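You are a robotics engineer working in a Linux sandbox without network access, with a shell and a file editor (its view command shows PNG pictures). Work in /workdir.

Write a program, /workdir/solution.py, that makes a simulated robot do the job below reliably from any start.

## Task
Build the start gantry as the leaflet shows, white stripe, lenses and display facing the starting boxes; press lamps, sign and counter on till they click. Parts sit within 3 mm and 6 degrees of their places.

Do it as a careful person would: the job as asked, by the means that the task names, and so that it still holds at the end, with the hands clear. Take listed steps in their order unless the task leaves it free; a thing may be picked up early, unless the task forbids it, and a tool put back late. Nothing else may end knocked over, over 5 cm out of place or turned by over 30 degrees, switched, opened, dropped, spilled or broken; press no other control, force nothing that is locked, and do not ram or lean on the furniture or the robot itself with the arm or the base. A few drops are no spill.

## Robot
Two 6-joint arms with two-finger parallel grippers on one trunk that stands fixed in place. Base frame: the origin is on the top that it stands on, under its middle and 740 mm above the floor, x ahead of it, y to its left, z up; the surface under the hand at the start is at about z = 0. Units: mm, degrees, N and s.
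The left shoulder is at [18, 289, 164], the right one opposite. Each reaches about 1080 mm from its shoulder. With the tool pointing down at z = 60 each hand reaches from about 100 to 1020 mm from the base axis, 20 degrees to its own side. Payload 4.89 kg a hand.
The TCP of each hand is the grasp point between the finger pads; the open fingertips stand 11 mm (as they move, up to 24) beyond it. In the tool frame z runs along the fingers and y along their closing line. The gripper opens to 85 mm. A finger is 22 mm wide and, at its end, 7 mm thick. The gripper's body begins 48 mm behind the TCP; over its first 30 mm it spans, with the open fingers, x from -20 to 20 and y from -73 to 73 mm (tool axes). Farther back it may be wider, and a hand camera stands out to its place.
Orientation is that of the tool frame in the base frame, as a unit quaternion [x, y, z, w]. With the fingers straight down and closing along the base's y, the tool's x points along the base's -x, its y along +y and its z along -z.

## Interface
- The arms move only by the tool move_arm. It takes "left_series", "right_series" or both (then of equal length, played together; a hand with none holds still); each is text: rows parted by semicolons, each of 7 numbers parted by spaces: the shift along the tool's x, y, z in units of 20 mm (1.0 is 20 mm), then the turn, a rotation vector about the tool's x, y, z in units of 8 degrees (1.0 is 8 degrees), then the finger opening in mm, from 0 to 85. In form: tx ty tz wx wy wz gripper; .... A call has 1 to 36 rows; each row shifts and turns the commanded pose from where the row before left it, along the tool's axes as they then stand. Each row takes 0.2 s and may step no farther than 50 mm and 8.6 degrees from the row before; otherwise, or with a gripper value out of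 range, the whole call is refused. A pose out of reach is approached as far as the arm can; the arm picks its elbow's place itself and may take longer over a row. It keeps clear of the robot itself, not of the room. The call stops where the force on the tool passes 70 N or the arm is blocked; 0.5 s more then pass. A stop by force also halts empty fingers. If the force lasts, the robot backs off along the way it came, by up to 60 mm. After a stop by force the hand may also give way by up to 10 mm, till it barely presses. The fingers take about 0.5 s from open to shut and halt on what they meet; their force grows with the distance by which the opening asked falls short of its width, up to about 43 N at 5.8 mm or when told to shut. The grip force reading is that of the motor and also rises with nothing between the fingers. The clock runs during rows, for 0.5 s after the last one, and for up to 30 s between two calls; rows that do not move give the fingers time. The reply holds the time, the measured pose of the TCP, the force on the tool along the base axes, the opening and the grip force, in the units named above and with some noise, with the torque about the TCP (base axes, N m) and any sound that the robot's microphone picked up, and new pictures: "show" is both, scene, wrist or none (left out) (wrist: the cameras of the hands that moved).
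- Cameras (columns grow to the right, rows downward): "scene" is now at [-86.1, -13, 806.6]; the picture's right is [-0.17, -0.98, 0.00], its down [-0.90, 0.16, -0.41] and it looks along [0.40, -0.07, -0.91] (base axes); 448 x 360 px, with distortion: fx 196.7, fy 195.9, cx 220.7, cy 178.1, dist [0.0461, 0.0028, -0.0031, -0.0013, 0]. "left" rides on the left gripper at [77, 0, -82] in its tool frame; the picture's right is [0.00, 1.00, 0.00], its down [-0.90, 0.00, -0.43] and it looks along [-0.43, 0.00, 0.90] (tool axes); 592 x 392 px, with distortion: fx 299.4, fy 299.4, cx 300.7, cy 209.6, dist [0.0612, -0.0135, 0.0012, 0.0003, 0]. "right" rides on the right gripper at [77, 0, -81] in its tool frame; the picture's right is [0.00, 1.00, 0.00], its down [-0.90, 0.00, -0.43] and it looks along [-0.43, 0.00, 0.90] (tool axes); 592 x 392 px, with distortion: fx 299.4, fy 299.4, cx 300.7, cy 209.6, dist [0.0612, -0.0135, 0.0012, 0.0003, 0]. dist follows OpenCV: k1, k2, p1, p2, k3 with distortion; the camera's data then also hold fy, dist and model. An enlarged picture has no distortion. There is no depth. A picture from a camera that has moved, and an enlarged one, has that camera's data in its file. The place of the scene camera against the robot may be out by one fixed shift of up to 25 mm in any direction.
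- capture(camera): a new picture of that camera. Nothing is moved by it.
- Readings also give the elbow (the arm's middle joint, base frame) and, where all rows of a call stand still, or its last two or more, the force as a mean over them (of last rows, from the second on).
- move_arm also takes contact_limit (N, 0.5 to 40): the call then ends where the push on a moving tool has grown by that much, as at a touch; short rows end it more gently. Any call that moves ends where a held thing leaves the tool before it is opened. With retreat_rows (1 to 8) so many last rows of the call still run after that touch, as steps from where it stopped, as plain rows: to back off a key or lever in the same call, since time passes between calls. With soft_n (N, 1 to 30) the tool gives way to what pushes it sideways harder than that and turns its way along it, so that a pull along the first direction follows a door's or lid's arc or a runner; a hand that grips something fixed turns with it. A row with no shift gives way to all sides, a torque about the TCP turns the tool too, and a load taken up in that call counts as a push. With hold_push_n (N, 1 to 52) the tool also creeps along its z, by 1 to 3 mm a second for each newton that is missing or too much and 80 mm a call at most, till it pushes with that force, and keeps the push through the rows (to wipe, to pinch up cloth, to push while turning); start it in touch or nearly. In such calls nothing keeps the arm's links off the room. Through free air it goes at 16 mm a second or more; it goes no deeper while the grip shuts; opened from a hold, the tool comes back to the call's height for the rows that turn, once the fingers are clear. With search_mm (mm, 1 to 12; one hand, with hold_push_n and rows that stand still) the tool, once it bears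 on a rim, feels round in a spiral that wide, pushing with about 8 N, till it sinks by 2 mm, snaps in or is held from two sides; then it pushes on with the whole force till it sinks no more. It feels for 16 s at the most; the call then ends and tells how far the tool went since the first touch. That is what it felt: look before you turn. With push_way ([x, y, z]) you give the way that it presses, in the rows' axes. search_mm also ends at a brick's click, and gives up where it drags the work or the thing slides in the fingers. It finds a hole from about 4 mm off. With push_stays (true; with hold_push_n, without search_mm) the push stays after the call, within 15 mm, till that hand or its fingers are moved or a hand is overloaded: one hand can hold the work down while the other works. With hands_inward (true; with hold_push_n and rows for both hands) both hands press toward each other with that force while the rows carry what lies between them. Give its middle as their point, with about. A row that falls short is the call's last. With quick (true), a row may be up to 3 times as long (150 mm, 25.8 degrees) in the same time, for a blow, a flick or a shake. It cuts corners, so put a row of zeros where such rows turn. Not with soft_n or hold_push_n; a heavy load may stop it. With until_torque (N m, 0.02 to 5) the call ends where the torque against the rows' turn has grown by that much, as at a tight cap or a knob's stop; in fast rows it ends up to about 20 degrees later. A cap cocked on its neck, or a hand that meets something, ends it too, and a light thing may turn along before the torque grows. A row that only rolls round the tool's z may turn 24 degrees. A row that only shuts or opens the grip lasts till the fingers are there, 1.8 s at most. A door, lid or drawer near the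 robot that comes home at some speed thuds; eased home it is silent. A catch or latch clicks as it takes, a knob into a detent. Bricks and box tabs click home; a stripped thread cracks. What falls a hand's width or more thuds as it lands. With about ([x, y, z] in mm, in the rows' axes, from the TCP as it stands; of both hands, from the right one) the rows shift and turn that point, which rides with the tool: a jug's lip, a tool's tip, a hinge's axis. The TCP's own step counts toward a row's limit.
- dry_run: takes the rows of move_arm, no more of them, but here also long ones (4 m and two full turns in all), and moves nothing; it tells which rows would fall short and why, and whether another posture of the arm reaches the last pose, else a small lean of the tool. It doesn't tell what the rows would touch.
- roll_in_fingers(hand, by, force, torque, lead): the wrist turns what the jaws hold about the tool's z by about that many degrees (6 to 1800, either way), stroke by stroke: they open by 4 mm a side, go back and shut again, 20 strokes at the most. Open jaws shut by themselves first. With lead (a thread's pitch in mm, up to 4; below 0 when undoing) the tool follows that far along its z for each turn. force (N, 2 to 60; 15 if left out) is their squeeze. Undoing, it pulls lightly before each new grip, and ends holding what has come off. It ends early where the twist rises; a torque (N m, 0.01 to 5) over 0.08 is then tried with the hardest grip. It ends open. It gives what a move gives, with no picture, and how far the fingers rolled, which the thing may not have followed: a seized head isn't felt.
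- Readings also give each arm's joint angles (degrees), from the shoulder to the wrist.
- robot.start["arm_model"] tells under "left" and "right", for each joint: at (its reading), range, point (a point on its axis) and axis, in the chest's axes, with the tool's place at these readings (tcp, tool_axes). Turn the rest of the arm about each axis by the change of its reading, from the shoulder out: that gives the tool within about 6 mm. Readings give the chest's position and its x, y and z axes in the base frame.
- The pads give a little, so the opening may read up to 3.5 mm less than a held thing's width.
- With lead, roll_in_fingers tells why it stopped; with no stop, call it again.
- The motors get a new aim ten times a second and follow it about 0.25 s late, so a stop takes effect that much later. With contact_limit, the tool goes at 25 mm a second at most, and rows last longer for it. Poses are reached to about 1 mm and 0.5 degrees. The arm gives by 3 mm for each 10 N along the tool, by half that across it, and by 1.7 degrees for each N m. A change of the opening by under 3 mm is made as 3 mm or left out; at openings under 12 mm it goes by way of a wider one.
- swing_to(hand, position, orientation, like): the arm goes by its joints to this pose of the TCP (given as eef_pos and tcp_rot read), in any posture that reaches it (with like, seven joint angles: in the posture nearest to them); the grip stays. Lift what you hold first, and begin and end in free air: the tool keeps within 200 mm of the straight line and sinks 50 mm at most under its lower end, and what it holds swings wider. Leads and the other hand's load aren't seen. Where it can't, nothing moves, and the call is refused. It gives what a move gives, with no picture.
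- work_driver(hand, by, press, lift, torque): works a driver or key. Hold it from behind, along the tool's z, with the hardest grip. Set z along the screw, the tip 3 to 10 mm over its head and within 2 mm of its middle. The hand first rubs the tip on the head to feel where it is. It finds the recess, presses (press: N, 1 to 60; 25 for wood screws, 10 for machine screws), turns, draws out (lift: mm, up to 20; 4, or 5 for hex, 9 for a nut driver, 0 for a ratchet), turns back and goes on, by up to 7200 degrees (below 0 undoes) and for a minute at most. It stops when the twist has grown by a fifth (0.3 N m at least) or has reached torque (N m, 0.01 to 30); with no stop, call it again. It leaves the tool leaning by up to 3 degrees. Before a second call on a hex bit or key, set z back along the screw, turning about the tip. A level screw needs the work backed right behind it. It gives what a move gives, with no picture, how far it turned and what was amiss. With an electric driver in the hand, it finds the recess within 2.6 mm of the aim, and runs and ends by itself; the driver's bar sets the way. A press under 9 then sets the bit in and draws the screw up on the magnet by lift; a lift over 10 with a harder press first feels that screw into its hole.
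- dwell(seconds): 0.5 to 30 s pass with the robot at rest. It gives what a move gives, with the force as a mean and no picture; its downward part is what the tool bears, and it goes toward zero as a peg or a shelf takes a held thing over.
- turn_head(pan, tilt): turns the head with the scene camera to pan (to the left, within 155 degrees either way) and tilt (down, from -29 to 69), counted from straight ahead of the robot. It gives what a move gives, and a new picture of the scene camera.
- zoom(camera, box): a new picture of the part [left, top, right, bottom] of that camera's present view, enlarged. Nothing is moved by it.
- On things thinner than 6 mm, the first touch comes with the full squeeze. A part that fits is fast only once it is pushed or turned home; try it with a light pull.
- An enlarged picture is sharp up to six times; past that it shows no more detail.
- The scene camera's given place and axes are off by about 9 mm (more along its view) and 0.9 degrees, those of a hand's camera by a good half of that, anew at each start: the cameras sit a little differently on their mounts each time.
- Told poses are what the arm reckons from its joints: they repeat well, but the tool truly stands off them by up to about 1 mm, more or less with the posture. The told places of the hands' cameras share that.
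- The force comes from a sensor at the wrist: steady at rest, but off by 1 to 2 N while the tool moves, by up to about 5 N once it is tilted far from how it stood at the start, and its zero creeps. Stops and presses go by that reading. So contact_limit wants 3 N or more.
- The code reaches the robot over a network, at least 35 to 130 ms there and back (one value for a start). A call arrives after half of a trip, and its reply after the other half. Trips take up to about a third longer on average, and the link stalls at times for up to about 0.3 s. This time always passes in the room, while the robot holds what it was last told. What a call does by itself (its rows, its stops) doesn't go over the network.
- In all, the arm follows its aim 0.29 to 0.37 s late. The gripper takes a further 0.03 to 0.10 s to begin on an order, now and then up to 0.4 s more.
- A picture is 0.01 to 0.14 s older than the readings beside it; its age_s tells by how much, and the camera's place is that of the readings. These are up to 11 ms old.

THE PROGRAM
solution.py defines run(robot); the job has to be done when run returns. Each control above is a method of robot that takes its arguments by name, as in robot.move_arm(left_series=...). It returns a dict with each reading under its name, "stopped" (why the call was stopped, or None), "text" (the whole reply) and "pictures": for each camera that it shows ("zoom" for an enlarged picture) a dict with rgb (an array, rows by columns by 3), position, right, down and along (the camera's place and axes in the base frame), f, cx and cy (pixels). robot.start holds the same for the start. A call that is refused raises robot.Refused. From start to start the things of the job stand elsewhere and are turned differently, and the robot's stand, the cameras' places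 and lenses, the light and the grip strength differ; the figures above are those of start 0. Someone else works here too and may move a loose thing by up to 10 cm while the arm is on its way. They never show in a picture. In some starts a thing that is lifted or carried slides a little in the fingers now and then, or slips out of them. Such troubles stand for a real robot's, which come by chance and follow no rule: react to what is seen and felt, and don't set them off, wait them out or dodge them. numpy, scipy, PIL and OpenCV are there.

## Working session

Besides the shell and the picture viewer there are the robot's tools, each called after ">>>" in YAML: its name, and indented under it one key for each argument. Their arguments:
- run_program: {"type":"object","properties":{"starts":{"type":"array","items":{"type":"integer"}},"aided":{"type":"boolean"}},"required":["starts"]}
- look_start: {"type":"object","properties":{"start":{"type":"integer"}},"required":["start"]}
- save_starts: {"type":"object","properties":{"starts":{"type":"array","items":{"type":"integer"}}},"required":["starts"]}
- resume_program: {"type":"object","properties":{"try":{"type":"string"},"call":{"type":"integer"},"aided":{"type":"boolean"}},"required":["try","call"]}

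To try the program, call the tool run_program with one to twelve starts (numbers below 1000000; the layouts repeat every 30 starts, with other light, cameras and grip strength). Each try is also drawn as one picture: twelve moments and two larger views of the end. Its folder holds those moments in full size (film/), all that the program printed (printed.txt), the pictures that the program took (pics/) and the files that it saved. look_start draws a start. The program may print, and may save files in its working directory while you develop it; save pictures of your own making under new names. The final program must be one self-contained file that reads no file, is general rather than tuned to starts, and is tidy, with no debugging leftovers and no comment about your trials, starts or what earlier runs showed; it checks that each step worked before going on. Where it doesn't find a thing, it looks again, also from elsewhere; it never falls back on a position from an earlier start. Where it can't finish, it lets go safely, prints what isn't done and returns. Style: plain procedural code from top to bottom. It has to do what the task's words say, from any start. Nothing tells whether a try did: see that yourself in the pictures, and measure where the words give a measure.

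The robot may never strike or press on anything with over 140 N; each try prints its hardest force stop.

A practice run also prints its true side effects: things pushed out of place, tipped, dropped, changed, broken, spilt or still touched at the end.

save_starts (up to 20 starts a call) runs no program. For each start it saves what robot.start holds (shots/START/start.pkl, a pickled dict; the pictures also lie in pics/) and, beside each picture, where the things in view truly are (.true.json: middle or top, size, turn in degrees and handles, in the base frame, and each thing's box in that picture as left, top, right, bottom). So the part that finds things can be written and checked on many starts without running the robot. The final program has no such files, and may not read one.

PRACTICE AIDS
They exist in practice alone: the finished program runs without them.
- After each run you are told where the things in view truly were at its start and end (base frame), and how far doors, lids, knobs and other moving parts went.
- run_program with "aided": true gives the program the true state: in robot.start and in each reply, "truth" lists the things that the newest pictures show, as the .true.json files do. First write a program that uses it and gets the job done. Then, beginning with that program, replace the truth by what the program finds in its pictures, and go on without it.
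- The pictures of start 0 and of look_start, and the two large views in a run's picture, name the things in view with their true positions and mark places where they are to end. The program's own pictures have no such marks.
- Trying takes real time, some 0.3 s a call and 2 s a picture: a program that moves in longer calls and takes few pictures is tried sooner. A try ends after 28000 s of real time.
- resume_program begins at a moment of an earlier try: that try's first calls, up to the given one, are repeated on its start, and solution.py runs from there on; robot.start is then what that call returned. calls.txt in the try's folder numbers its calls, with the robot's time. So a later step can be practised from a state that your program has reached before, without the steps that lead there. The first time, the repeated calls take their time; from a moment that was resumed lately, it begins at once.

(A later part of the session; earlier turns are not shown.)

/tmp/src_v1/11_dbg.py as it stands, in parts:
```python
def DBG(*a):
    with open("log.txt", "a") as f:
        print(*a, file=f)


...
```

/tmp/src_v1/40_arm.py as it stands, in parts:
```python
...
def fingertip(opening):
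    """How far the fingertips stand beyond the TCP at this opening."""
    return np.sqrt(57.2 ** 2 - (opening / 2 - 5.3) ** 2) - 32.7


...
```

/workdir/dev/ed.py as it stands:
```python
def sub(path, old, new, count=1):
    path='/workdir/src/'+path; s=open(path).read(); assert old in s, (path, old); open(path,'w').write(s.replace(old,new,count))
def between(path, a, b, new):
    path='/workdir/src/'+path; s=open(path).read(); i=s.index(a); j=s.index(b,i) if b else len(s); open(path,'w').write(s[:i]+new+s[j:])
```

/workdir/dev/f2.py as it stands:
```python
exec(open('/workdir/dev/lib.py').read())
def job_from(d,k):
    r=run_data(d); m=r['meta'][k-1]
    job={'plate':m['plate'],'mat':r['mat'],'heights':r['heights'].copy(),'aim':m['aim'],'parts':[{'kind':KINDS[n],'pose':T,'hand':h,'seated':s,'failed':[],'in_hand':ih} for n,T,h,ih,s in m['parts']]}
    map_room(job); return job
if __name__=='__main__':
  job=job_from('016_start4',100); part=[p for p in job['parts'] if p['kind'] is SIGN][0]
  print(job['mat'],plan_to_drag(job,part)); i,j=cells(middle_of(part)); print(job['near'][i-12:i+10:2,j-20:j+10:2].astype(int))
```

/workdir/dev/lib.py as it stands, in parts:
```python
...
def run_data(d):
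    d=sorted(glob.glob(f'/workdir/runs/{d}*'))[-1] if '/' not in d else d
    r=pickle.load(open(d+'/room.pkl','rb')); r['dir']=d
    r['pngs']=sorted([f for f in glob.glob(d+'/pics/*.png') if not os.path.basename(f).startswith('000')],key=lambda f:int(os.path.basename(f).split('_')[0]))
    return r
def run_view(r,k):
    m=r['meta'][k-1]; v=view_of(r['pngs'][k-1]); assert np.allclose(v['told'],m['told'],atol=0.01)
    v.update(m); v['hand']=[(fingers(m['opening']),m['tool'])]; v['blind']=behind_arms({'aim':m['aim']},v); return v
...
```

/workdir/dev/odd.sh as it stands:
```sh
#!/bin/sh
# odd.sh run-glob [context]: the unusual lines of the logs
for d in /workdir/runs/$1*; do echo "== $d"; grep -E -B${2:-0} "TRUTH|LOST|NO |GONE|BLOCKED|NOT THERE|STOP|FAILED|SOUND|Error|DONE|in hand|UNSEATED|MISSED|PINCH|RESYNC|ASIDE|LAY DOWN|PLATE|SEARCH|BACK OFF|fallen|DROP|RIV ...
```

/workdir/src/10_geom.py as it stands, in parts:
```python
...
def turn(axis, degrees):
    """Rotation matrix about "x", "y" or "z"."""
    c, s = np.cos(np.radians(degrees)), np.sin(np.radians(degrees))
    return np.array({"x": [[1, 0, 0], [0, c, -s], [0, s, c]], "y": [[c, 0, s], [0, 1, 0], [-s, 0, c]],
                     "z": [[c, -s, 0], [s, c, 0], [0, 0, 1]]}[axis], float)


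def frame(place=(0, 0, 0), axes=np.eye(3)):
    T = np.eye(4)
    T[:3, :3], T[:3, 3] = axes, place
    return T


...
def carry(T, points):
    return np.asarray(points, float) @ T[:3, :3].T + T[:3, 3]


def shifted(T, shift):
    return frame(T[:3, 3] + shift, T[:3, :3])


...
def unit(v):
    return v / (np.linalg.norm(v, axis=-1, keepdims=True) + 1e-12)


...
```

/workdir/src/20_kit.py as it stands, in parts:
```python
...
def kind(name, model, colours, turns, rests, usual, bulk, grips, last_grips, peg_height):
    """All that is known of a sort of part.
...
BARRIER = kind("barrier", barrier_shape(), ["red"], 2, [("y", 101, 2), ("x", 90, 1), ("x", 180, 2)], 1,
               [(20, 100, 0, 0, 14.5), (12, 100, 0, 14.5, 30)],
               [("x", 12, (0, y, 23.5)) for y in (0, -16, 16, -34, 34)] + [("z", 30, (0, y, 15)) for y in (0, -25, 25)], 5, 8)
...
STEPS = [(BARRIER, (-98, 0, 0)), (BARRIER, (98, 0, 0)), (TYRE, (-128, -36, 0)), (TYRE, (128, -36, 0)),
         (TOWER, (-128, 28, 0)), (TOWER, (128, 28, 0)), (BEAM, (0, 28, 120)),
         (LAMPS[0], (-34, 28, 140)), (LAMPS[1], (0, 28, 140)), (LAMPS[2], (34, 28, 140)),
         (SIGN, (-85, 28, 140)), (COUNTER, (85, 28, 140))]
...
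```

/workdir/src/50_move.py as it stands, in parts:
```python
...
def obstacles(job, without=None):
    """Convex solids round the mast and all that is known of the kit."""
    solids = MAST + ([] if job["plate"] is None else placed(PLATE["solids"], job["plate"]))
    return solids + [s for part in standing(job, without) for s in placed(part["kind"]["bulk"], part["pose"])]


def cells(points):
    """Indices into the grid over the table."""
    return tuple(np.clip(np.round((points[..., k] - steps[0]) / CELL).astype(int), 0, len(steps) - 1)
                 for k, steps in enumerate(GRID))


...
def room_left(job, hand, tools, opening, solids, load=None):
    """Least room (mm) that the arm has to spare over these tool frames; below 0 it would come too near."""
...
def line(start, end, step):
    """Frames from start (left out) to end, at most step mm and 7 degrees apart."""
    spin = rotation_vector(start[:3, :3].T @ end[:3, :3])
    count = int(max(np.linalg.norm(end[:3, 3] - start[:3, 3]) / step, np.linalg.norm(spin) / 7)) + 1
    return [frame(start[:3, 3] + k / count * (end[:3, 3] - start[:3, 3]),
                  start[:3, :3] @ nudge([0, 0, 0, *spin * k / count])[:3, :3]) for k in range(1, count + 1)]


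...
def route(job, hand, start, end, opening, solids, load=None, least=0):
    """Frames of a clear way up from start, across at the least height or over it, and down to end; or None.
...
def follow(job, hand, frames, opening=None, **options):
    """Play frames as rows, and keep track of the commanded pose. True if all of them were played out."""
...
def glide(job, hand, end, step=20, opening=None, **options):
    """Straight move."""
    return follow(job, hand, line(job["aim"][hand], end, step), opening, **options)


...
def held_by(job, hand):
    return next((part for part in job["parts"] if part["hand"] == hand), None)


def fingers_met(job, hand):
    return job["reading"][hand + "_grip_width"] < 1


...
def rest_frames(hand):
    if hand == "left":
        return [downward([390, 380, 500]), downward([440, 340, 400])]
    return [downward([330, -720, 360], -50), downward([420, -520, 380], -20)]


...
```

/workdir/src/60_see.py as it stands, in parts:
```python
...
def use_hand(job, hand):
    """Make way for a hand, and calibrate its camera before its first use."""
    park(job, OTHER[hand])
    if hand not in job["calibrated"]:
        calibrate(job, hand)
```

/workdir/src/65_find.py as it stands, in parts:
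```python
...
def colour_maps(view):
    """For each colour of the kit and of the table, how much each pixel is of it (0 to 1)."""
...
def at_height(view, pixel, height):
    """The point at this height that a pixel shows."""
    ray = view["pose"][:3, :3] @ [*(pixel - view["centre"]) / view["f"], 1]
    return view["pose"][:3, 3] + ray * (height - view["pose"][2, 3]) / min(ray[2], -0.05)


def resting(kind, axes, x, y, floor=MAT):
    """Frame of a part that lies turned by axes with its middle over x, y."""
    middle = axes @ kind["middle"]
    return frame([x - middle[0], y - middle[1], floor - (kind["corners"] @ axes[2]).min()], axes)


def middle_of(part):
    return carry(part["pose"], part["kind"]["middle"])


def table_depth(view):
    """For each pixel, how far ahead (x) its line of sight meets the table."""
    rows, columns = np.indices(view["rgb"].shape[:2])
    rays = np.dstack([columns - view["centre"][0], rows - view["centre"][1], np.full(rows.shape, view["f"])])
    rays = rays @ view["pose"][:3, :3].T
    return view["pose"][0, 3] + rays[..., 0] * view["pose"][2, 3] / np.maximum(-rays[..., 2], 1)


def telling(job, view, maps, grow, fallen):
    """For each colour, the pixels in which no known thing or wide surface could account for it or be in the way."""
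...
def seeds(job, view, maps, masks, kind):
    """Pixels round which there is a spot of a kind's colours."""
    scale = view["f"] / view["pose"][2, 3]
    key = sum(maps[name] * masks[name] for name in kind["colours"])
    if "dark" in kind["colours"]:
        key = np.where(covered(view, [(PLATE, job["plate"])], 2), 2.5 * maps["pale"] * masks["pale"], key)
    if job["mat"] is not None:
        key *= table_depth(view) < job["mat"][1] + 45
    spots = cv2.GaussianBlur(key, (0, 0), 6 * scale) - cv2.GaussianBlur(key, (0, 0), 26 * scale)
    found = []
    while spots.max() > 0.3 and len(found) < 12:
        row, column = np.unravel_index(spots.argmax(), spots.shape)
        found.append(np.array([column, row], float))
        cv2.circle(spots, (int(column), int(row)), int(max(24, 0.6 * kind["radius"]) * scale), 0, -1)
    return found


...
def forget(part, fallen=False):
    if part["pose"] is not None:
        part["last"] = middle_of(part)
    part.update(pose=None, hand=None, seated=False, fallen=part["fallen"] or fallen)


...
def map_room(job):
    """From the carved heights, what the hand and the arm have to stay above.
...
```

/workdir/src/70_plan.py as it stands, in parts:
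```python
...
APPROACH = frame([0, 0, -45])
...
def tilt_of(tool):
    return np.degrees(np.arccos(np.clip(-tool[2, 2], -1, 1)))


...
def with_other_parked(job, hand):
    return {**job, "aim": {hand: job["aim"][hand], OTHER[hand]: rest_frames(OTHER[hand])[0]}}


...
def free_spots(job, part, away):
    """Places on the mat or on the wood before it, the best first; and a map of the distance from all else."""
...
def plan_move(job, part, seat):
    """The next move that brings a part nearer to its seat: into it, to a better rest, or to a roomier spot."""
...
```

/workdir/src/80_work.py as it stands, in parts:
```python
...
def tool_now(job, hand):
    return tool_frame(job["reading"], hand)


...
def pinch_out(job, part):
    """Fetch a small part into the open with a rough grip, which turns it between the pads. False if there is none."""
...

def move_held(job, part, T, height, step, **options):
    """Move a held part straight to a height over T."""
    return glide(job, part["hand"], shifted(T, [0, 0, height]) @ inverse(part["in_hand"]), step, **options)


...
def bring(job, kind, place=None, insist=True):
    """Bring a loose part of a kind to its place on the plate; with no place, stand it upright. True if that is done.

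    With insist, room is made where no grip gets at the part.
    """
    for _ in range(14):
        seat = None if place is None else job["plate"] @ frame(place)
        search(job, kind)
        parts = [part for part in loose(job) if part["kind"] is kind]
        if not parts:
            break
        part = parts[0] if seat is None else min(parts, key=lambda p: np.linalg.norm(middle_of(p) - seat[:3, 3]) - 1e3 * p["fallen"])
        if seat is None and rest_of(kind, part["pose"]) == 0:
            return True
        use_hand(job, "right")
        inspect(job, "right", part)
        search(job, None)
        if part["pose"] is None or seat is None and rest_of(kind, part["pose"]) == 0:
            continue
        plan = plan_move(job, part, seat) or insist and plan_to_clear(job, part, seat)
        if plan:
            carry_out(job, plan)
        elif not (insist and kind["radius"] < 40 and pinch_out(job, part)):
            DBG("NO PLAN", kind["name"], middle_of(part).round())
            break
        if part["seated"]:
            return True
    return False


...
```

```bash
cd /workdir; cat dev/ed.py; cat > /tmp/e.py <<'E'
exec(open('/workdir/dev/ed.py').read())
between('50_move.py','def travel(job','def downward(','''def back_off(job, hand, opening, solids, load):
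    """Move a hand that is hemmed in a little way to where it has more room, upward if that will do."""
    start = job["aim"][hand]
    now = room_left(job, hand, [start], opening, solids, load)
    if now >= 2:
        return False
    ends = [shifted(start, [0, 0, 25]) @ frame([0, 0, -20])]
    ends += [shifted(start, 35 * unit(np.array([x, y, z]))) for z in (1, 0, -1) for x in (0, -1, 1) for y in (0, -1, 1)]
    rooms = [min(6, room_left(job, hand, [T], opening, solids, load),
                 room_left(job, hand, line(start, T, 10), opening, solids, load) - now + 8) for T in ends]
    if max(rooms) <= now:
        return False
    DBG("BACK OFF", hand, start[:3, 3].round(), round(now, 1), (ends[np.argmax(rooms)] - start)[:3, 3].round(), round(max(rooms), 1))
    glide(job, hand, ends[np.argmax(rooms)], 8, contact_limit=12)
    return True


def way_to(job, hand, end, *needs):
    """Frames of a route from where the hand is: straight, or else by way of its rest. None if there is none."""
    hub = rest_frames(hand)[1]
    frames = route(job, hand, job["aim"][hand], end, *needs)
    if frames is None:
        first = route(job, hand, job["aim"][hand], hub, *needs)
        second = first and route(job, hand, hub, end, *needs)
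        frames = second and first + second
        if frames: DBG("HUB", hand, job["aim"][hand][:3, 3].round(), end[:3, 3].round())
    return frames


def travel(job, hand, end, opening=None):
    """Go to a tool frame by a clear way, with what the hand holds. True if it got there."""
    part, solids = held_by(job, hand), obstacles(job)
    load = None if part is None else carry(part["in_hand"], part["kind"]["skin"])
    width = part["width"] if part else job["opening"][hand] if opening is None else opening
    if room_left(job, hand, [end], width, solids, load) < 0:
        return False
    for least in (0, 200, 280):
        frames = way_to(job, hand, end, width, solids, load, least)
        if frames is None and back_off(job, hand, width, solids, load):
            frames = way_to(job, hand, end, width, solids, load, least)
        if frames is None or part and fingers_met(job, hand):
            return False
        if follow(job, hand, frames + [end], None if part else width):
            return True
    return False


''')
E
python /tmp/e.py; grep -n "def back_off" -A3 src/50_move.py | head -5; grep -c "def downward" src/50_move.py; sh dev/odd.sh 022_start1 0 10; sh dev/odd.sh 022_start42 0 10;  sh dev/odd.sh 022_start66 0 10
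```

```text
def sub(path, old, new, count=1):
    path='/workdir/src/'+path; s=open(path).read(); assert old in s, (path, old); open(path,'w').write(s.replace(old,new,count))
def between(path, a, b, new):
    path='/workdir/src/'+path; s=open(path).read(); i=s.index(a); j=s.index(b,i) if b else len(s); open(path,'w').write(s[:i]+new+s[j:])
181:def back_off(job, hand, opening, solids, load):
182-    """Move a hand that is hemmed in a little way to where it has more room, upward if that will do."""
183-    start = job["aim"][hand]
184-    now = room_left(job, hand, [start], opening, solids, load)
1
== /workdir/runs/022_start15
  in hand tyre stack #61 0.95 [2.7 0.2] 25.7
  TRUTH #75 248s red start lamp [310.0, 128.0, 54.0] -88.0 90 off 5
  TRUTH #81 282s yellow start lamp [230.0, 81.0, 53.0] -5.0 91 off 5
  in hand yellow lamp #82 0.93 [2.6 1.9] 24.1
  in hand sign #100 0.99 [4.  0.2] 54.1
NOT THERE #102
  TRUTH #103 404s chequered sign [431.0, -411.0, 25.0] -150.0 0 off 99
  TRUTH #108 426s purple lap counter [249.0, -352.0, 45.0] 22.0 93 off 7
  in hand lap counter #108 0.96 [5.2 7.9] 32.0
  TRUTH #117 479s purple lap counter [430.0, -320.0, 18.0] -150.0 0 off 5
== /workdir/runs/022_start16
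STOP right 38.9 [ 221. -444.  109.] None ["right hand out of reach, approached as far as the arm can: row 25 (row 25: the arm would meet the robot's body; short by 4.0 mm and 6.0 degrees)"]
NO ROOM
RESYNC 2.6 [0.0, 0.7, 2.1]
RIVAL green lamp #145 [(11, 0.54), (123, 0.92), (93, 0.82)] [3.  0.6]
DONE 728.9 0
== /workdir/runs/022_start17
RESYNC 3.7 [-0.5, 1.7, -0.7]
  TRUTH #97 374s green start lamp [490.0, 11.0, 16.0] -179.0 0 off 5
STOP right 56.0 [ 331. -422.   73.] stopped in row 20 (right hand): the held thing left the tool; the commanded pose is now the measured one []
LOST sign [ 318. -434.   65.] stopped in row 20 (right hand): the held thing left the tool
  TRUTH #101 401s chequered sign [262.0, -438.0, 8.0] -29.0 101 off 99
  fallen #106 3 [(3243, 0.93, 1)] [ 261.6 -439.1    7. ] [ 0.    0.99 -0.17]
RESYNC 3.1 [-1.4, 1.5, -0.8]
RIVAL yellow lamp #161 [(13, 0.55), (119, 0.92), (97, 0.84)] [2.9 1.3]
RIVAL green lamp #169 [(-6, 0.48), (119, 0.92), (71, 0.75)] [4.3 2. ]
   SEARCH  [1.9 0.2 1.5] 5.4 
== /workdir/runs/022_start18
STOP right 159.9 [ 417. -174.   96.] stopped in row 6 (right hand): the held thing left the tool; the commanded pose is now the measured one []
LOST tyre stack [ 418. -174.   80.] stopped in row 6 (right hand): the held thing left the tool;
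  TRUTH #59 180s tyre stack [450.0, -146.0, 17.0] -23.0 0 off 228
  fallen #64 3 [(814, 0.88, 0)] [ 449.3 -145.3   16.4] [-0. -0.  1.]
NO PLAN sign [440. -19.   8.]
  TRUTH #139 656s chequered sign [340.0, 160.0, 39.0] -120.0 2 off 6
  in hand sign #139 0.98 [6.6 0.1] 53.9
RIVAL red lamp #159 [(-7, 0.47), (119, 0.93), (66, 0.74)] [3.6 1.5]
  in hand red lamp #163 0.93 [2.8 0.4] 22.0
RIVAL yellow lamp #168 [(36, 0.64), (118, 0.92), (89, 0.82)] [2.5 1.8]
== /workdir/runs/022_start19
  TRUTH #86 287s yellow start lamp [340.0, 40.0, 53.0] -91.0 90 off 5
  TRUTH #116 441s purple lap counter [181.0, -311.0, 51.0] -167.0 90 off 5
RIVAL red lamp #144 [(-13, 0.45), (125, 0.93), (55, 0.69)] [2.5 1.2]
RIVAL green lamp #159 [(-4, 0.49), (125, 0.93), (74, 0.75)] [3.2 2.7]
DONE 736.8 0
== /workdir/runs/022_start42
  TRUTH #34 83s striped barrier [122.0, -90.0, 15.0] 45.0 0 off 66
GONE barrier #34
RIVAL red lamp #148 [(10, 0.54), (125, 0.93), (73, 0.75)] [3.2 1.4]
RIVAL sign #170 [(-24, 0.42), (152, 0.97)] [3.3 5.3]
RIVAL lap counter #177 [(-47, 0.34), (145, 0.97), (143, 0.97)] [4.4 1.1]
DONE 758.7 0
== /workdir/runs/022_start66
  TRUTH #10 36s blue gantry beam [157.0, -276.0, 16.0] 98.0 0 off 67
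  in hand tyre stack #52 0.83 [0.1 3.2] 25.9
NO ROOM
NO PLAN sign [ 456. -481.    7.]
RESYNC 3.2 [0.1, 0.6, 0.0]
RIVAL beam #141 [(6, 0.58), (-55, 0.51), (296, 0.85), (188, 0.71)] [ 67.2 180. ]
DONE 806.8 0
```

```bash
cd /workdir; sh dev/build.sh dev/t_all.py; python -c "import solution"; cat dev/build.sh
```

```text
#!/bin/sh
cd /workdir; cat src/[1-8]*.py ${1:-src/90_run.py} > solution.py; python3 -m py_compile solution.py
```

>>> run_program:
  starts: [44,34,39,43]
  aided: true

```text
start 44: the program ran to its end; ended at 1041 s after 550 calls; force stops 0; side effects: none; picture: runs/023_start44/film.png
truly, at the start (base frame, mm): striped barrier middle [92.0, 71.0, 15.0], turned -7.0 degrees; tyre stack middle [420.0, 15.0, 17.0], turned 112.0 degrees; lattice tower middle [363.0, 152.0, 70.0], turned -78.0 degrees; striped barrier middle [454.0, -168.0, 17.0], turned 116.0 degrees; tyre stack middle [118.0, -249.0, 15.0], turned 0.0 degrees; lattice tower middle [425.0, -377.0, 70.0], turned -78.0 degrees; blue gantry beam middle [195.0, -200.0, 16.0], turned -94.0 degrees; red start lamp middle [453.0, -65.0, 13.0], turned 18.0 degrees; yellow start lamp middle [198.0, -13.0, 13.0], turned 157.0 degrees; green start lamp middle [594.0, 168.0, 11.0], turned -136.0 degrees; chequered sign middle [347.0, -331.0, 8.0], turned 83.0 degrees; purple lap counter middle [413.0, -434.0, 11.0], turned 27.0 degrees; gantry leaflet middle [614.0, -125.0, 133.0], turned -90.0 degrees; teal body shell middle [309.0, 340.0, 24.0], turned -93.0 degrees; start plate middle [315.0, -125.0, 19.0], turned -90.0 degrees
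truly, at the end (base frame, mm): striped barrier middle [315.0, -223.0, 29.0], turned -90.0 degrees; tyre stack middle [279.0, 3.0, 29.0], turned 157.0 degrees; lattice tower middle [343.0, 3.0, 82.0], turned -90.0 degrees; striped barrier middle [315.0, -27.0, 29.0], turned 90.0 degrees; tyre stack middle [279.0, -253.0, 29.0], turned 30.0 degrees; lattice tower middle [343.0, -253.0, 82.0], turned -90.0 degrees; blue gantry beam middle [343.0, -125.0, 148.0], turned -90.0 degrees; red start lamp middle [341.0, -91.0, 168.0], turned -90.0 degrees; yellow start lamp middle [341.0, -125.0, 168.0], turned -90.0 degrees; green start lamp middle [341.0, -159.0, 168.0], turned -90.0 degrees; chequered sign middle [343.0, -40.0, 177.0], turned 90.0 degrees; purple lap counter middle [343.0, -210.0, 170.0], turned -90.0 degrees
The start gantry is built.

start 34: the program ran to its end; ended at 798 s after 489 calls; force stops 0; side effects: none; picture: runs/023_start34/film.png
truly, at the start (base frame, mm): striped barrier middle [100.0, -211.0, 15.0], turned -123.0 degrees; tyre stack middle [460.0, -213.0, 17.0], turned 167.0 degrees; lattice tower middle [442.0, 10.0, 70.0], turned -99.0 degrees; striped barrier middle [414.0, -511.0, 17.0], turned -178.0 degrees; tyre stack middle [497.0, -367.0, 17.0], turned 77.0 degrees; lattice tower middle [479.0, -573.0, 70.0], turned -68.0 degrees; blue gantry beam middle [272.0, -326.0, 16.0], turned -90.0 degrees; red start lamp middle [433.0, 107.0, 13.0], turned 46.0 degrees; yellow start lamp middle [230.0, -94.0, 13.0], turned -160.0 degrees; green start lamp middle [374.0, -21.0, 13.0], turned -4.0 degrees; purple lap counter middle [509.0, -276.0, 11.0], turned 130.0 degrees; start plate middle [365.0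, -275.0, 19.0], turned -90.0 degrees; gantry leaflet middle [665.0, -288.0, 133.0], turned -90.0 degrees; teal body shell middle [359.0, 190.0, 24.0], turned -93.0 degrees; red top deck middle [445.0, 300.0, 14.0], turned -90.0 degrees; deck rest middle [445.0, 300.0, 8.0], turned -90.0 degrees
truly, at the end (base frame, mm): striped barrier middle [365.0, -177.0, 29.0], turned -90.0 degrees; tyre stack middle [329.0, -147.0, 29.0], turned -103.0 degrees; lattice tower middle [393.0, -147.0, 82.0], turned -90.0 degrees; striped barrier middle [365.0, -373.0, 29.0], turned -90.0 degrees; tyre stack middle [330.0, -403.0, 29.0], turned -19.0 degrees; lattice tower middle [393.0, -403.0, 82.0], turned 0.0 degrees; blue gantry beam middle [394.0, -275.0, 148.0], turned -90.0 degrees; red start lamp middle [392.0, -241.0, 168.0], turned -90.0 degrees; yellow start lamp middle [392.0, -275.0, 168.0], turned -90.0 degrees; green start lamp middle [392.0, -309.0, 168.0], turned -90.0 degrees; chequered sign middle [394.0, -190.0, 177.0], turned 90.0 degrees; purple lap counter middle [394.0, -360.0, 170.0], turned -90.0 degrees; kit chassis middle [355.0, 425.0, 70.0], turned -90.0 degrees
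The start gantry is built.

start 39: the program ran to its end; ended at 503 s after 239 calls; force stops 0; side effects: none; picture: runs/023_start39/film.png
truly, at the start (base frame, mm): striped barrier middle [484.0, -413.0, 17.0], turned -34.0 degrees; tyre stack middle [472.0, -320.0, 17.0], turned 156.0 degrees; lattice tower middle [381.0, -181.0, 70.0], turned -60.0 degrees; striped barrier middle [613.0, -651.0, 15.0], turned 91.0 degrees; lattice tower middle [406.0, -614.0, 70.0], turned -65.0 degrees; blue gantry beam middle [177.0, -369.0, 15.0], turned -83.0 degrees; red start lamp middle [478.0, -129.0, 13.0], turned 85.0 degrees; yellow start lamp middle [146.0, -144.0, 11.0], turned -11.0 degrees; green start lamp middle [251.0, -291.0, 13.0], turned -145.0 degrees; chequered sign middle [260.0, -694.0, 8.0], turned -24.0 degrees; purple lap counter middle [251.0, -612.0, 11.0], turned 167.0 degrees; teal body shell middle [359.0, 90.0, 24.0], turned -93.0 degrees; red top deck middle [445.0, 200.0, 14.0], turned -90.0 degrees; deck rest middle [445.0, 200.0, 8.0], turned -90.0 degrees; car leaflet middle [664.0, 325.0, 133.0], turned -90.0 degrees; white-spoked kit wheel middle [313.0, 200.0, 19.0], turned 180.0 degrees
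truly, at the end (base frame, mm): striped barrier middle [365.0, -277.0, 29.0], turned -90.0 degrees; tyre stack middle [472.0, -320.0, 17.0], turned 156.0 degrees; lattice tower middle [381.0, -181.0, 70.0], turned -60.0 degrees; striped barrier middle [662.0, -618.0, 15.0], turned 95.0 degrees; tyre stack middle [158.0, -601.0, 15.0], turned 93.0 degrees; lattice tower middle [406.0, -614.0, 70.0], turned -65.0 degrees; blue gantry beam middle [177.0, -369.0, 15.0], turned -83.0 degrees; red start lamp middle [478.0, -129.0, 13.0], turned 85.0 degrees; yellow start lamp middle [146.0, -144.0, 11.0], turned -11.0 degrees; green start lamp middle [251.0, -291.0, 13.0], turned -145.0 degrees; chequered sign middle [260.0, -694.0, 8.0], turned -24.0 degrees; purple lap counter middle [251.0, -612.0, 11.0], turned 167.0 degrees; kit chassis middle [355.0, 325.0, 70.0], turned -90.0 degrees
Trouble: a barrier could not be put in its place
Trouble: a barrier could not be put in its place
Trouble: a barrier could not be put in its place
Not in place: barrier, tyre stack, tyre stack, tower, tower, beam, red lamp, yellow lamp, green lamp, sign, lap counter

start 43: the program ran to its end; ended at 747 s after 472 calls; force stops 0; side effects: none; picture: runs/023_start43/film.png
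truly, at the start (base frame, mm): striped barrier middle [482.0, 126.0, 17.0], turned 90.0 degrees; tyre stack middle [249.0, 103.0, 17.0], turned 76.0 degrees; lattice tower middle [478.0, 24.0, 70.0], turned -107.0 degrees; striped barrier middle [404.0, -405.0, 17.0], turned 5.0 degrees; lattice tower middle [475.0, -318.0, 70.0], turned -54.0 degrees; blue gantry beam middle [109.0, -179.0, 14.0], turned -86.0 degrees; red start lamp middle [359.0, 31.0, 13.0], turned 139.0 degrees; yellow start lamp middle [414.0, 36.0, 13.0], turned 122.0 degrees; green start lamp middle [226.0, -178.0, 13.0], turned -156.0 degrees; chequered sign middle [472.0, -495.0, 8.0], turned 9.0 degrees; purple lap counter middle [477.0, -419.0, 11.0], turned -40.0 degrees; start plate middle [365.0, -175.0, 19.0], turned -90.0 degrees; gantry leaflet middle [664.0, -175.0, 133.0], turned -90.0 degrees
truly, at the end (base frame, mm): striped barrier middle [365.0, -77.0, 29.0], turned 90.0 degrees; tyre stack middle [329.0, -47.0, 29.0], turned 107.0 degrees; lattice tower middle [393.0, -47.0, 82.0], turned -90.0 degrees; striped barrier middle [365.0, -273.0, 29.0], turned 90.0 degrees; tyre stack middle [329.0, -303.0, 29.0], turned -55.0 degrees; lattice tower middle [393.0, -303.0, 82.0], turned -90.0 degrees; blue gantry beam middle [393.0, -174.0, 148.0], turned -90.0 degrees; red start lamp middle [391.0, -140.0, 168.0], turned -91.0 degrees; yellow start lamp middle [391.0, -174.0, 168.0], turned -90.0 degrees; green start lamp middle [391.0, -208.0, 168.0], turned -90.0 degrees; chequered sign middle [393.0, -89.0, 177.0], turned 90.0 degrees; purple lap counter middle [393.0, -259.0, 170.0], turned -90.0 degrees
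The start gantry is built.
```

```bash
cd /workdir; cut -c1-200 runs/023_start39/log.txt | grep -v "^   " | head -60; sh dev/odd.sh 023_start44 0 14
```

```text
spot beam [ 175. -367.   16.] 0.72 [(483, 0.85)]
spot red lamp [ 479. -131.   16.] 0.87 [(165, 0.9), (74, 0.85), (8, 0.54)]
spot yellow lamp [ 147. -143.   13.] 0.91 [(168, 0.96), (52, 0.83), (1, 0.5)]
spot green lamp [ 250. -291.   13.] 0.89 [(197, 0.96), (79, 0.85), (21, 0.56)]
spot tyre stack [ 471. -322.   17.] 0.73 [(193, 0.79)]
spot tower [ 382. -184.   70.] 0.71 [(208, 0.8)]
spot barrier [ 481. -413.   17.] 0.76 [(563, 0.93)]
spot lap counter [ 249. -609.   11.] 0.73 [(324, 0.91), (50, 0.76), (-118, 0.23)]
spot barrier [ 610. -652.   17.] 0.66 [(353, 0.91)]
spot sign [ 259. -694.    8.] 0.55 [(1176, 0.93)]
spot tower [ 405. -614.   70.] 0.82 [(199, 0.8)]
spot tyre stack [ 158. -600.   17.] 0.69 [(194, 0.81)]
RIVAL barrier #28 [(29, 0.54), (346, 0.93)] [2.9 0.7]
take barrier r #29 [ 484. -414.   17.] 0.89 0.4 0.4 tilt 0 seat
  support #32 0.85 [-1.   0.3 -0.4] -0.1
  seated #34 barrier 0.9 1.0 0.4
take barrier r #37 [ 612. -652.   15.] 0.9 0.7 0.2 tilt 15 seat
MISSED barrier 0.0
  TRUTH #38 125s striped barrier [662.0, -618.0, 15.0] 95.0 0 off 451
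FAILED Traceback (most recent call last):
  File "solution.py", line 2003, in work
  File "solution.py", line 1988, in build
RuntimeError: a barrier could not be put in its place

FAILED Traceback (most recent call last):
  File "solution.py", line 2003, in work
  File "solution.py", line 1988, in build
RuntimeError: a barrier could not be put in its place

FAILED Traceback (most recent call last):
  File "solution.py", line 2003, in work
  File "solution.py", line 1988, in build
RuntimeError: a barrier could not be put in its place

DONE 502.7 11
== /workdir/runs/023_start44
BACK OFF right [303. 206. 233.] 1.9 [-25.   0.  25.] 6
  in hand barrier #51 0.92 [2.4 0.3] 12.1
  in hand barrier #59 0.89 [2.1 0.6] 12.1
BACK OFF right [303. 206. 232.] 1.5 [-25.   0.  25.] 6
  TRUTH #85 316s tyre stack [420.0, 15.0, 17.0] 112.0 0 off 6
  fallen #88 3 [(713, 0.83, 0)] [420.6  14.4  16.4] [ 0.01 -0.    1.  ]
NO ROOM
  TRUTH #100 379s tyre stack [96.0, -181.0, 15.0] 0.0 0 off 72
GONE tyre stack #100
   SEARCH  it sank and bears again, or is held fro [-0.6  1.  -0.4] 0.2 
NO PLAN sign [ 348. -332.    8.]
  in hand tower #150 0.95 [3.2 0. ] 23.9
RESYNC 3.8 [0.3, 0.4, -0.1]
   SEARCH  [-0.7 -0.4  1.1] 6.7 
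```

```bash
cd /workdir; cat dev/show.py; python dev/show.py 023_start39 2 1 35 37 38 39
```

```text
exec(open('/workdir/dev/lib.py').read())
# show.py run cols scale n n n  (n with 'o' suffix: overlay beliefs)
r=run_data(sys.argv[1]); ims=[]; sc=float(sys.argv[3])
for a in sys.argv[4:]:
    v=run_view(r,int(a.rstrip('o')))
    im=draw(v,believed(v) if a.endswith('o') else [],sc); cv2.putText(im,a,(3,14),0,0.5,(255,255,0),1); ims.append(im)
sheet(ims,int(sys.argv[2]))
```

View /tmp/a.png

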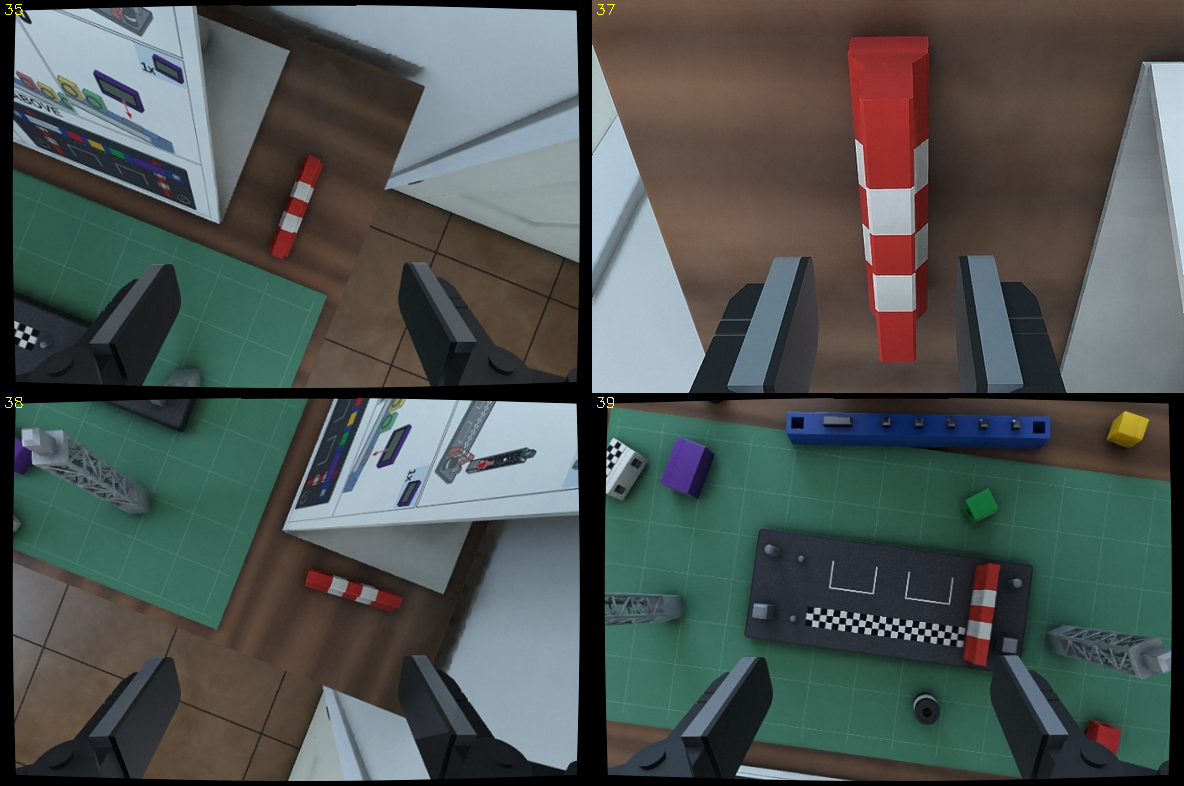

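```bash
cd /workdir; cat > /tmp/e.py <<'E'
exec(open('/workdir/dev/ed.py').read())
sub('65_find.py','''        key *= table_depth(view) < job["mat"][1] + 45
''','''        key *= (table_depth(view) < job["mat"][1] + 45) | (cv2.GaussianBlur(maps["wood"], (0, 0), 20 * scale) > 0.3)
''')
sub('65_find.py','''    """Pixels round which there is a spot of a kind's colours."""''','''    """Pixels round which there is a spot of a kind's colours; behind the mat, where the leaflets stand, only amid wood."""''')
E
python /tmp/e.py; sed -n 40,70p dev/lib.py; cat > dev/f12.py <<'E'
__name__='x'
exec(open('/workdir/dev/f2.py').read())
r=run_data('023_start39')
job=job_from('023_start39',38)
v=run_view(r,38); maps=colour_maps(v); masks=telling(job,v,maps,2,True)
print(job['mat'],[at_height(v,s,15) for s in seeds(job,v,maps,masks,BARRIER)])
part=[p for p in job['parts'] if p['kind'] is BARRIER and p['pose'] is None][0]
part['pose']=resting(BARRIER,turn('z',95),662,-618,0); map_room(job)
i,j=cells(middle_of(part)); print(job['near'][i-20:i+12:2,j-14:j+14:2].astype(int))
t=time.time(); p=plan_move(job,part,job['plate']@frame(STEPS[1][1])); print(time.time()-t, p and (p['seat'],p['hand'],(p['from']@p['grip']['frame'])[:3,3],tilt_of(p['from']@p['grip']['frame'])))
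E
python dev/f12.py
```

```text
        if k in name: return k
    if 'lamp' in name: return name.split()[0]
def true_pose(th):
    k=short(th['name']); m=SHAPES[k]
    R=turn('z',th['yaw'])@turn('x',{'sign':100.6}.get(k,90) if th['tilt']>45 else 0)
    return frame(np.array(th['centre'])-R@((m['low']+m['high'])/2),R)
def pose_error(kd,T,T0):
    c=np.linalg.norm(carry(T,kd['middle'])-carry(T0,kd['middle']))
    a=min(np.linalg.norm(rotation_vector((T[:3,:3]@turn('z',360*i/kd['turns'])).T@T0[:3,:3])) for i in range(kd['turns']))
    return c,a
def run_data(d):
    d=sorted(glob.glob(f'/workdir/runs/{d}*'))[-1] if '/' not in d else d
    r=pickle.load(open(d+'/room.pkl','rb')); r['dir']=d
    r['pngs']=sorted([f for f in glob.glob(d+'/pics/*.png') if not os.path.basename(f).startswith('000')],key=lambda f:int(os.path.basename(f).split('_')[0]))
    return r
def run_view(r,k):
    m=r['meta'][k-1]; v=view_of(r['pngs'][k-1]); assert np.allclose(v['told'],m['told'],atol=0.01)
    v.update(m); v['hand']=[(fingers(m['opening']),m['tool'])]; v['blind']=behind_arms({'aim':m['aim']},v); return v
KINDS={k['name']:k for k in SHAPES.values()}
def believed(v): return [(KINDS[n],v['tool']@ih if h==v['camera'] else T) for n,T,h,ih,s in v['parts'] if T is not None]
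(np.float64(190.0), np.float64(538.0), np.float64(-710.0), np.float64(-38.0)) [array([ 624.49, -623.6 ,   15.  ]), array([ 703.02, -616.38,   15.  ]), array([ 664.29, -619.79,   15.  ])]
[[  2   2   2   2   2   2   2   2   2   2   2   2   2   2]
 [  0   0   0   0   0   0   0   0   0   0   0   0   0   0]
 [  0   0   0   0   0   0   0   0   0   0  13  27  27  13]
 [  0   0   0   0   0   0   0   0   0   0  41  55  55  41]
 [  0   0   0   0   0   0   0   0   0   0  69  82  82  69]
 [  0   0   0   0   0   0   0   0   0   0  96 110 110  96]
 [  0   0   0   0   0   0   0   0   0   0 124 138 138 124]
 [  0   0   0   0   0   0   0   0   0   0 151 165 165 151]
 [  0   0   0   0   0   0   0   0   0   0 179 193 193 179]
 [  0   0   0   0   0   0   0   0   0   0 207 220 220 207]
 [  0   0   0   0   0   0   0   0   0   0 234 248 248 234]
 [  0   0   0   0   0   0   0   0   0   0 262 276 276 262]
 [  0   0   0   0   0   0   0   0   0   0 289 303 303 289]
 [  0   0   0   0   0   0   0   0   0   0 317 331 331 317]
 [  0   0   0   0   0   0   0   0   0   0 317 331 331 331]
 [  0   0   0   0   0   0   0   0   0   0 110 110 110 123]]
0.9803047180175781 None
```

```bash
cd /workdir; grep -l -i "drag" runs/*/log.txt; grep -h -i -A3 "drag" runs/*/log.txt | head -30; grep -h -A3 "PINCH" runs/*/log.txt | head -20; grep -h -E "GONE|MISSED" -B1 -A1 runs/01[4-9]*/log.txt runs/02*/log.txt | grep TRUTH | cut -c1-120
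```

```text
runs/016_start0/log.txt
DRAG sign [ 0.1 -0.7 -1.2] [-90.   0.   0.] tilt 15
   [0.2, -0.8, 0.2]
  TRUTH #94 430s chequered sign [402.0, -395.0, 8.0] -96.0 101 off 99
spot sign [ 402. -395.    8.] 0.73 [(1279, 0.99)]
DRAG sign [-0.1  0.5 -0.9] [-90.   0.   0.] tilt 15
   [0.1, -0.6, 1.3]
spot sign [ 402. -395.    8.] 0.72 [(1272, 0.99)]
DRAG sign [ 0.   0.2 -1.2] [-90.   0.   0.] tilt 15
   [0.1, -0.8, 0.1]
spot sign [ 403. -395.    8.] 0.71 [(1340, 0.99)]
DRAG sign [ 0.5  0.1 -0.9] [-90.   0.   0.] tilt 15
   [0.0, -1.2, 1.0]
spot sign [ 402. -395.    8.] 0.7 [(1287, 0.99)]
DRAG sign [ 0.6  0.3 -1.1] [-90.   0.   0.] tilt 15
   [0.2, -1.2, 0.5]
spot sign [ 402. -396.    8.] 0.72 [(1353, 0.99)]
DRAG sign [-0.3  0.4 -1.2] [-90.   0.   0.] tilt 15
   [0.5, -0.8, 0.5]
spot sign [ 403. -394.    8.] 0.7 [(1335, 0.99)]
DRAG sign [-0.3  0.6 -1.1] [-90.   0.   0.] tilt 15
   [0.1, -0.6, 0.8]
spot sign [ 403. -395.    8.] 0.72 [(1277, 0.99)]
DRAG sign [-0.1  0.5 -1.1] [-90.   0.   0.] tilt 15
   [0.4, -0.5, 0.5]
spot sign [ 403. -395.    8.] 0.72 [(1274, 0.99)]
DRAG sign [-0.5  0.1 -1.2] [-90.   0.   0.] tilt 15
   [0.5, 0.0, 0.4]
spot sign [ 402. -395.    8.] 0.73 [(1312, 0.99)]
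DRAG sign [ 0.6 -0.  -1.2] [-90.   0.   0.] tilt 15
   [-0.1, -0.4, 0.8]
PINCH sign 55 tilt 45 [-0.1 -0.1  0.3]
LAY DOWN sign
  TRUTH #125 522s chequered sign [472.0, -559.0, 8.0] -89.0 101 off 99
  try #126 sign [ 487. -560.   24.] 0.7 [(1572, 0.95), (1554, 0.94), (50, 0.61)]
--
PINCH sign 56 tilt 45 [ 0.8 -0.4  0.5]
LAY DOWN sign
  TRUTH #121 495s chequered sign [473.0, -530.0, 8.0] -87.0 101 off 99
  try #122 sign [ 488. -530.   24.] 0.79 [(1507, 0.97), (1505, 0.97), (100, 0.67)]
  TRUTH #149 576s yellow start lamp [190.0, 71.0, 16.0] -90.0 0 off 99
  TRUTH #87 232s red start lamp [238.0, -42.0, 13.0] -60.0 90 off 68
  TRUTH #62 220s red start lamp [224.0, 16.0, 13.0] -57.0 90 off 51
  TRUTH #75 287s green start lamp [228.0, -285.0, 13.0] -67.0 90 off 67
  TRUTH #46 142s tyre stack [416.0, 65.0, 17.0] -151.0 0 off 52
  TRUTH #47 140s tyre stack [472.0, -156.0, 17.0] 173.0 0 off 58
  TRUTH #32 77s striped barrier [487.0, -509.0, 17.0] -30.0 0 off 95
  TRUTH #176 831s green start lamp [493.0, 10.0, 16.0] -90.0 180 off 99
  TRUTH #73 235s red start lamp [249.0, 108.0, 13.0] 179.0 90 off 99
  TRUTH #133 568s blue gantry beam [371.0, -171.0, 58.0] -90.0 2 off 41
  TRUTH #154 768s blue gantry beam [369.0, -178.0, 57.0] -90.0 0 off 46
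  TRUTH #155 775s blue gantry beam [365.0, -178.0, 58.0] -89.0 0 off 99
  TRUTH #34 83s striped barrier [122.0, -90.0, 15.0] 45.0 0 off 66
  TRUTH #38 125s striped barrier [662.0, -618.0, 15.0] 95.0 0 off 451
  TRUTH #81 258s yellow start lamp [252.0, -66.0, 13.0] 149.0 90 off 77
  TRUTH #100 379s tyre stack [96.0, -181.0, 15.0] 0.0 0 off 72
```

```bash
cd /workdir; cat >> src/70_plan.py <<'E'


def ways_to_drag(job, part):
    """Yield ways to draw a part toward a free spot under the shut fingertips: the tool frame on it, and the shift."""
    solids, job = obstacles(job, part), with_other_parked(job, "right")
    spots, clear = free_spots(job, part, None)
    skin = carry(part["pose"], part["kind"]["skin"])
    top = skin[skin[:, 2] > skin[:, 2].max() - 2]
    for spot in spots[:40]:
        shift = np.r_[spot[:2] - middle_of(part)[:2], 0]
        shift *= min(1, 100 / np.linalg.norm(shift))
        room = [clear[cells(skin + share * shift)].min() for share in np.linspace(0, 1, 8)]
        if min(room) < min(12, room[0] - 3) or np.linalg.norm(shift) < 30:
            continue
        point = top.mean(0) + 0.5 * (top[np.argmax(top @ shift)] - top.mean(0))
        for tilt, yaw in itertools.product((0, 15, 30, 45), range(0, 360, 30)):
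            tool = downward(point, yaw, tilt) @ frame([-11 * (tilt > 0), 0, -fingertip(0)])
            if room_left(job, "right", [tool @ APPROACH, tool] + line(tool, shifted(tool, shift), 20), 0, solids) >= 1:
                yield tool, shift
                break
E
cat > /tmp/e.py <<'E'
exec(open('/workdir/dev/ed.py').read())
sub('80_work.py','''def move_held(job''','''def drag_out(job, part):
    """Press lightly on a part that no grip gets at, and draw it into the open. False if there is no way to."""
    use_hand(job, "right")
    for tool, shift in itertools.islice(ways_to_drag(job, part), 5):
        if travel(job, "right", tool @ APPROACH, 0):
            glide(job, "right", shifted(tool, [0, 0, -4]), 6, contact_limit=4)
            start = job["aim"]["right"]
            DBG("DRAG", part["kind"]["name"], shift.round(), "tilt", round(tilt_of(tool)), (start - tool)[:3, 3].round(1), job["reading"]["right_ft_force"])
            follow(job, "right", [start] * 3 + line(start, shifted(start, shift), 5), hold_push_n=7, push_way=(-start[2, :3]).tolist())
            job["aim"]["right"] = tool_now(job, "right")
            DBG("   dragged", (job["aim"]["right"] - tool)[:3, 3].round(1), job["reading"]["right_ft_force"], job["reading"]["stopped"])
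            glide(job, "right", shifted(job["aim"]["right"], [0, 0, 10]) @ APPROACH)
            part["pose"] = shifted(part["pose"], shift)
            forget(part, fallen=True)
            return True
    return False


def move_held(job''')
sub('80_work.py','''elif not (insist and kind["radius"] < 40 and pinch_out(job, part)):''','''elif not (insist and (kind["radius"] < 40 and pinch_out(job, part) or drag_out(job, part))):''')
E
python /tmp/e.py; cat >> dev/f12.py <<'E'
t=time.time()
for tool,shift in itertools.islice(ways_to_drag(job,part),3): print(time.time()-t,tool[:3,3],tool[:3,2],shift)
for x in (640,620,600,580):
    part['pose']=resting(BARRIER,turn('z',95),x,-625,0); p=plan_move(job,part,job['plate']@frame(STEPS[1][1])); print(x,p and p['seat'])
E
python dev/f12.py | tail -8
```

```text
0.9043154716491699 None
0.03211188316345215 [ 636.06 -625.42   56.5 ] [ 0.25  0.43 -0.87] [-98.31 -18.29   0.  ]
0.05560445785522461 [ 635.53 -619.44   56.5 ] [ 0.25  0.43 -0.87] [-99.99  -1.16   0.  ]
0.0833897590637207 [ 636.06 -625.42   56.5 ] [ 0.25  0.43 -0.87] [-99.51  -9.89   0.  ]
640 None
620 True
600 True
580 True
```

```bash
cd /workdir; sh dev/build.sh dev/t_all.py
```

```text
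(no output)
```

>>> run_program:
  starts: [39]
  aided: true

```text
start 39: the program ran to its end; ended at 758 s after 474 calls; force stops 0; side effects: none; picture: runs/024_start39/film.png
truly, at the start (base frame, mm): striped barrier middle [484.0, -413.0, 17.0], turned -34.0 degrees; tyre stack middle [472.0, -320.0, 17.0], turned 156.0 degrees; lattice tower middle [381.0, -181.0, 70.0], turned -60.0 degrees; striped barrier middle [613.0, -651.0, 15.0], turned 91.0 degrees; lattice tower middle [406.0, -614.0, 70.0], turned -65.0 degrees; blue gantry beam middle [177.0, -369.0, 15.0], turned -83.0 degrees; red start lamp middle [478.0, -129.0, 13.0], turned 85.0 degrees; yellow start lamp middle [146.0, -144.0, 11.0], turned -11.0 degrees; green start lamp middle [251.0, -291.0, 13.0], turned -145.0 degrees; chequered sign middle [260.0, -694.0, 8.0], turned -24.0 degrees; purple lap counter middle [251.0, -612.0, 11.0], turned 167.0 degrees; teal body shell middle [359.0, 90.0, 24.0], turned -93.0 degrees; red top deck middle [445.0, 200.0, 14.0], turned -90.0 degrees; deck rest middle [445.0, 200.0, 8.0], turned -90.0 degrees; car leaflet middle [664.0, 325.0, 133.0], turned -90.0 degrees; white-spoked kit wheel middle [313.0, 200.0, 19.0], turned 180.0 degrees
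truly, at the end (base frame, mm): striped barrier middle [365.0, -277.0, 29.0], turned -90.0 degrees; tyre stack middle [329.0, -247.0, 29.0], turned -105.0 degrees; lattice tower middle [393.0, -247.0, 82.0], turned -90.0 degrees; lattice tower middle [393.0, -503.0, 82.0], turned -90.0 degrees; blue gantry beam middle [394.0, -375.0, 148.0], turned -90.0 degrees; red start lamp middle [392.0, -341.0, 168.0], turned -90.0 degrees; yellow start lamp middle [392.0, -375.0, 168.0], turned -90.0 degrees; green start lamp middle [392.0, -409.0, 168.0], turned -90.0 degrees; chequered sign middle [394.0, -290.0, 177.0], turned -90.0 degrees; purple lap counter middle [394.0, -460.0, 170.0], turned -90.0 degrees; kit chassis middle [355.0, 325.0, 70.0], turned -90.0 degrees
The start gantry is built.
```

```bash
cd /workdir; cut -c1-200 runs/024_start39/log.txt | sed -n '13,32p'; tail -14 runs/024_start39/log.txt
```

```text
take barrier r #29 [ 484. -414.   17.] 0.9 0.2 0.4 tilt 0 seat
  support #32 0.84 [-1.   0.1 -0.3] -0.1
   lower [-0.2 -0.1  0.2] 7.0 
  seated #34 barrier 0.92 1.3 0.4
RIVAL barrier #36 [(213, 0.88), (265, 0.9)] [1.4 0.9]
take barrier r #37 [ 612. -653.   15.] 0.91 0.8 0.3 tilt 15 seat
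  support #40 0.9 [ 0.3 -0.1 -0.2] -0.1
   lower [-0.4  0.2  0.4] 6.5 
  seated #42 barrier 0.88 0.8 0.6
take tyre stack r #45 [ 473. -321.   17.] 0.81 0.7 2.0 tilt 0 seat
  support #48 0.95 [-1.3  0.2 -0.1] -0.1
   lower [-0.4  0.4 -0.5] 0.7 
  seated #50 tyre stack 0.96 1.3 0.2
take tyre stack r #53 [ 158. -602.   15.] 0.92 0.5 2.4 tilt 12 seat
  support #56 0.93 [ 0.4 -0.7 -0. ] -0.0
   lower [-0.2 -0.7 -0.6] 3.7 
  seated #58 tyre stack 0.99 1.1 0.3
take red lamp r #61 [ 479. -130.   13.] 0.98 0.3 0.5 tilt 1 
  set down [-0.2  0.4 -0.6] [328. -87.  15.] tilt 1
take red lamp r #67 [339. -80.  13.] 0.97 0.6 1.2 tilt 45 
  seated #171 lap counter 0.97 0.9 0.4
  seated #172 barrier 0.89 1.0 0.7
  seated #173 barrier 0.89 0.6 0.6
  seated #174 tyre stack 0.92 0.7 0.1
  seated #175 tyre stack 0.89 0.8 0.2
  seated #176 tower 0.66 0.2 0.6
  seated #177 tower 0.63 0.3 0.1
  seated #178 beam 0.95 0.1 0.1
  seated #179 red lamp 0.99 1.3 0.3
  seated #180 yellow lamp 0.97 1.2 0.3
  seated #181 green lamp 0.98 1.1 0.4
  seated #182 sign 0.99 1.2 0.3
  seated #183 lap counter 0.99 1.1 0.4
DONE 757.7 0
```

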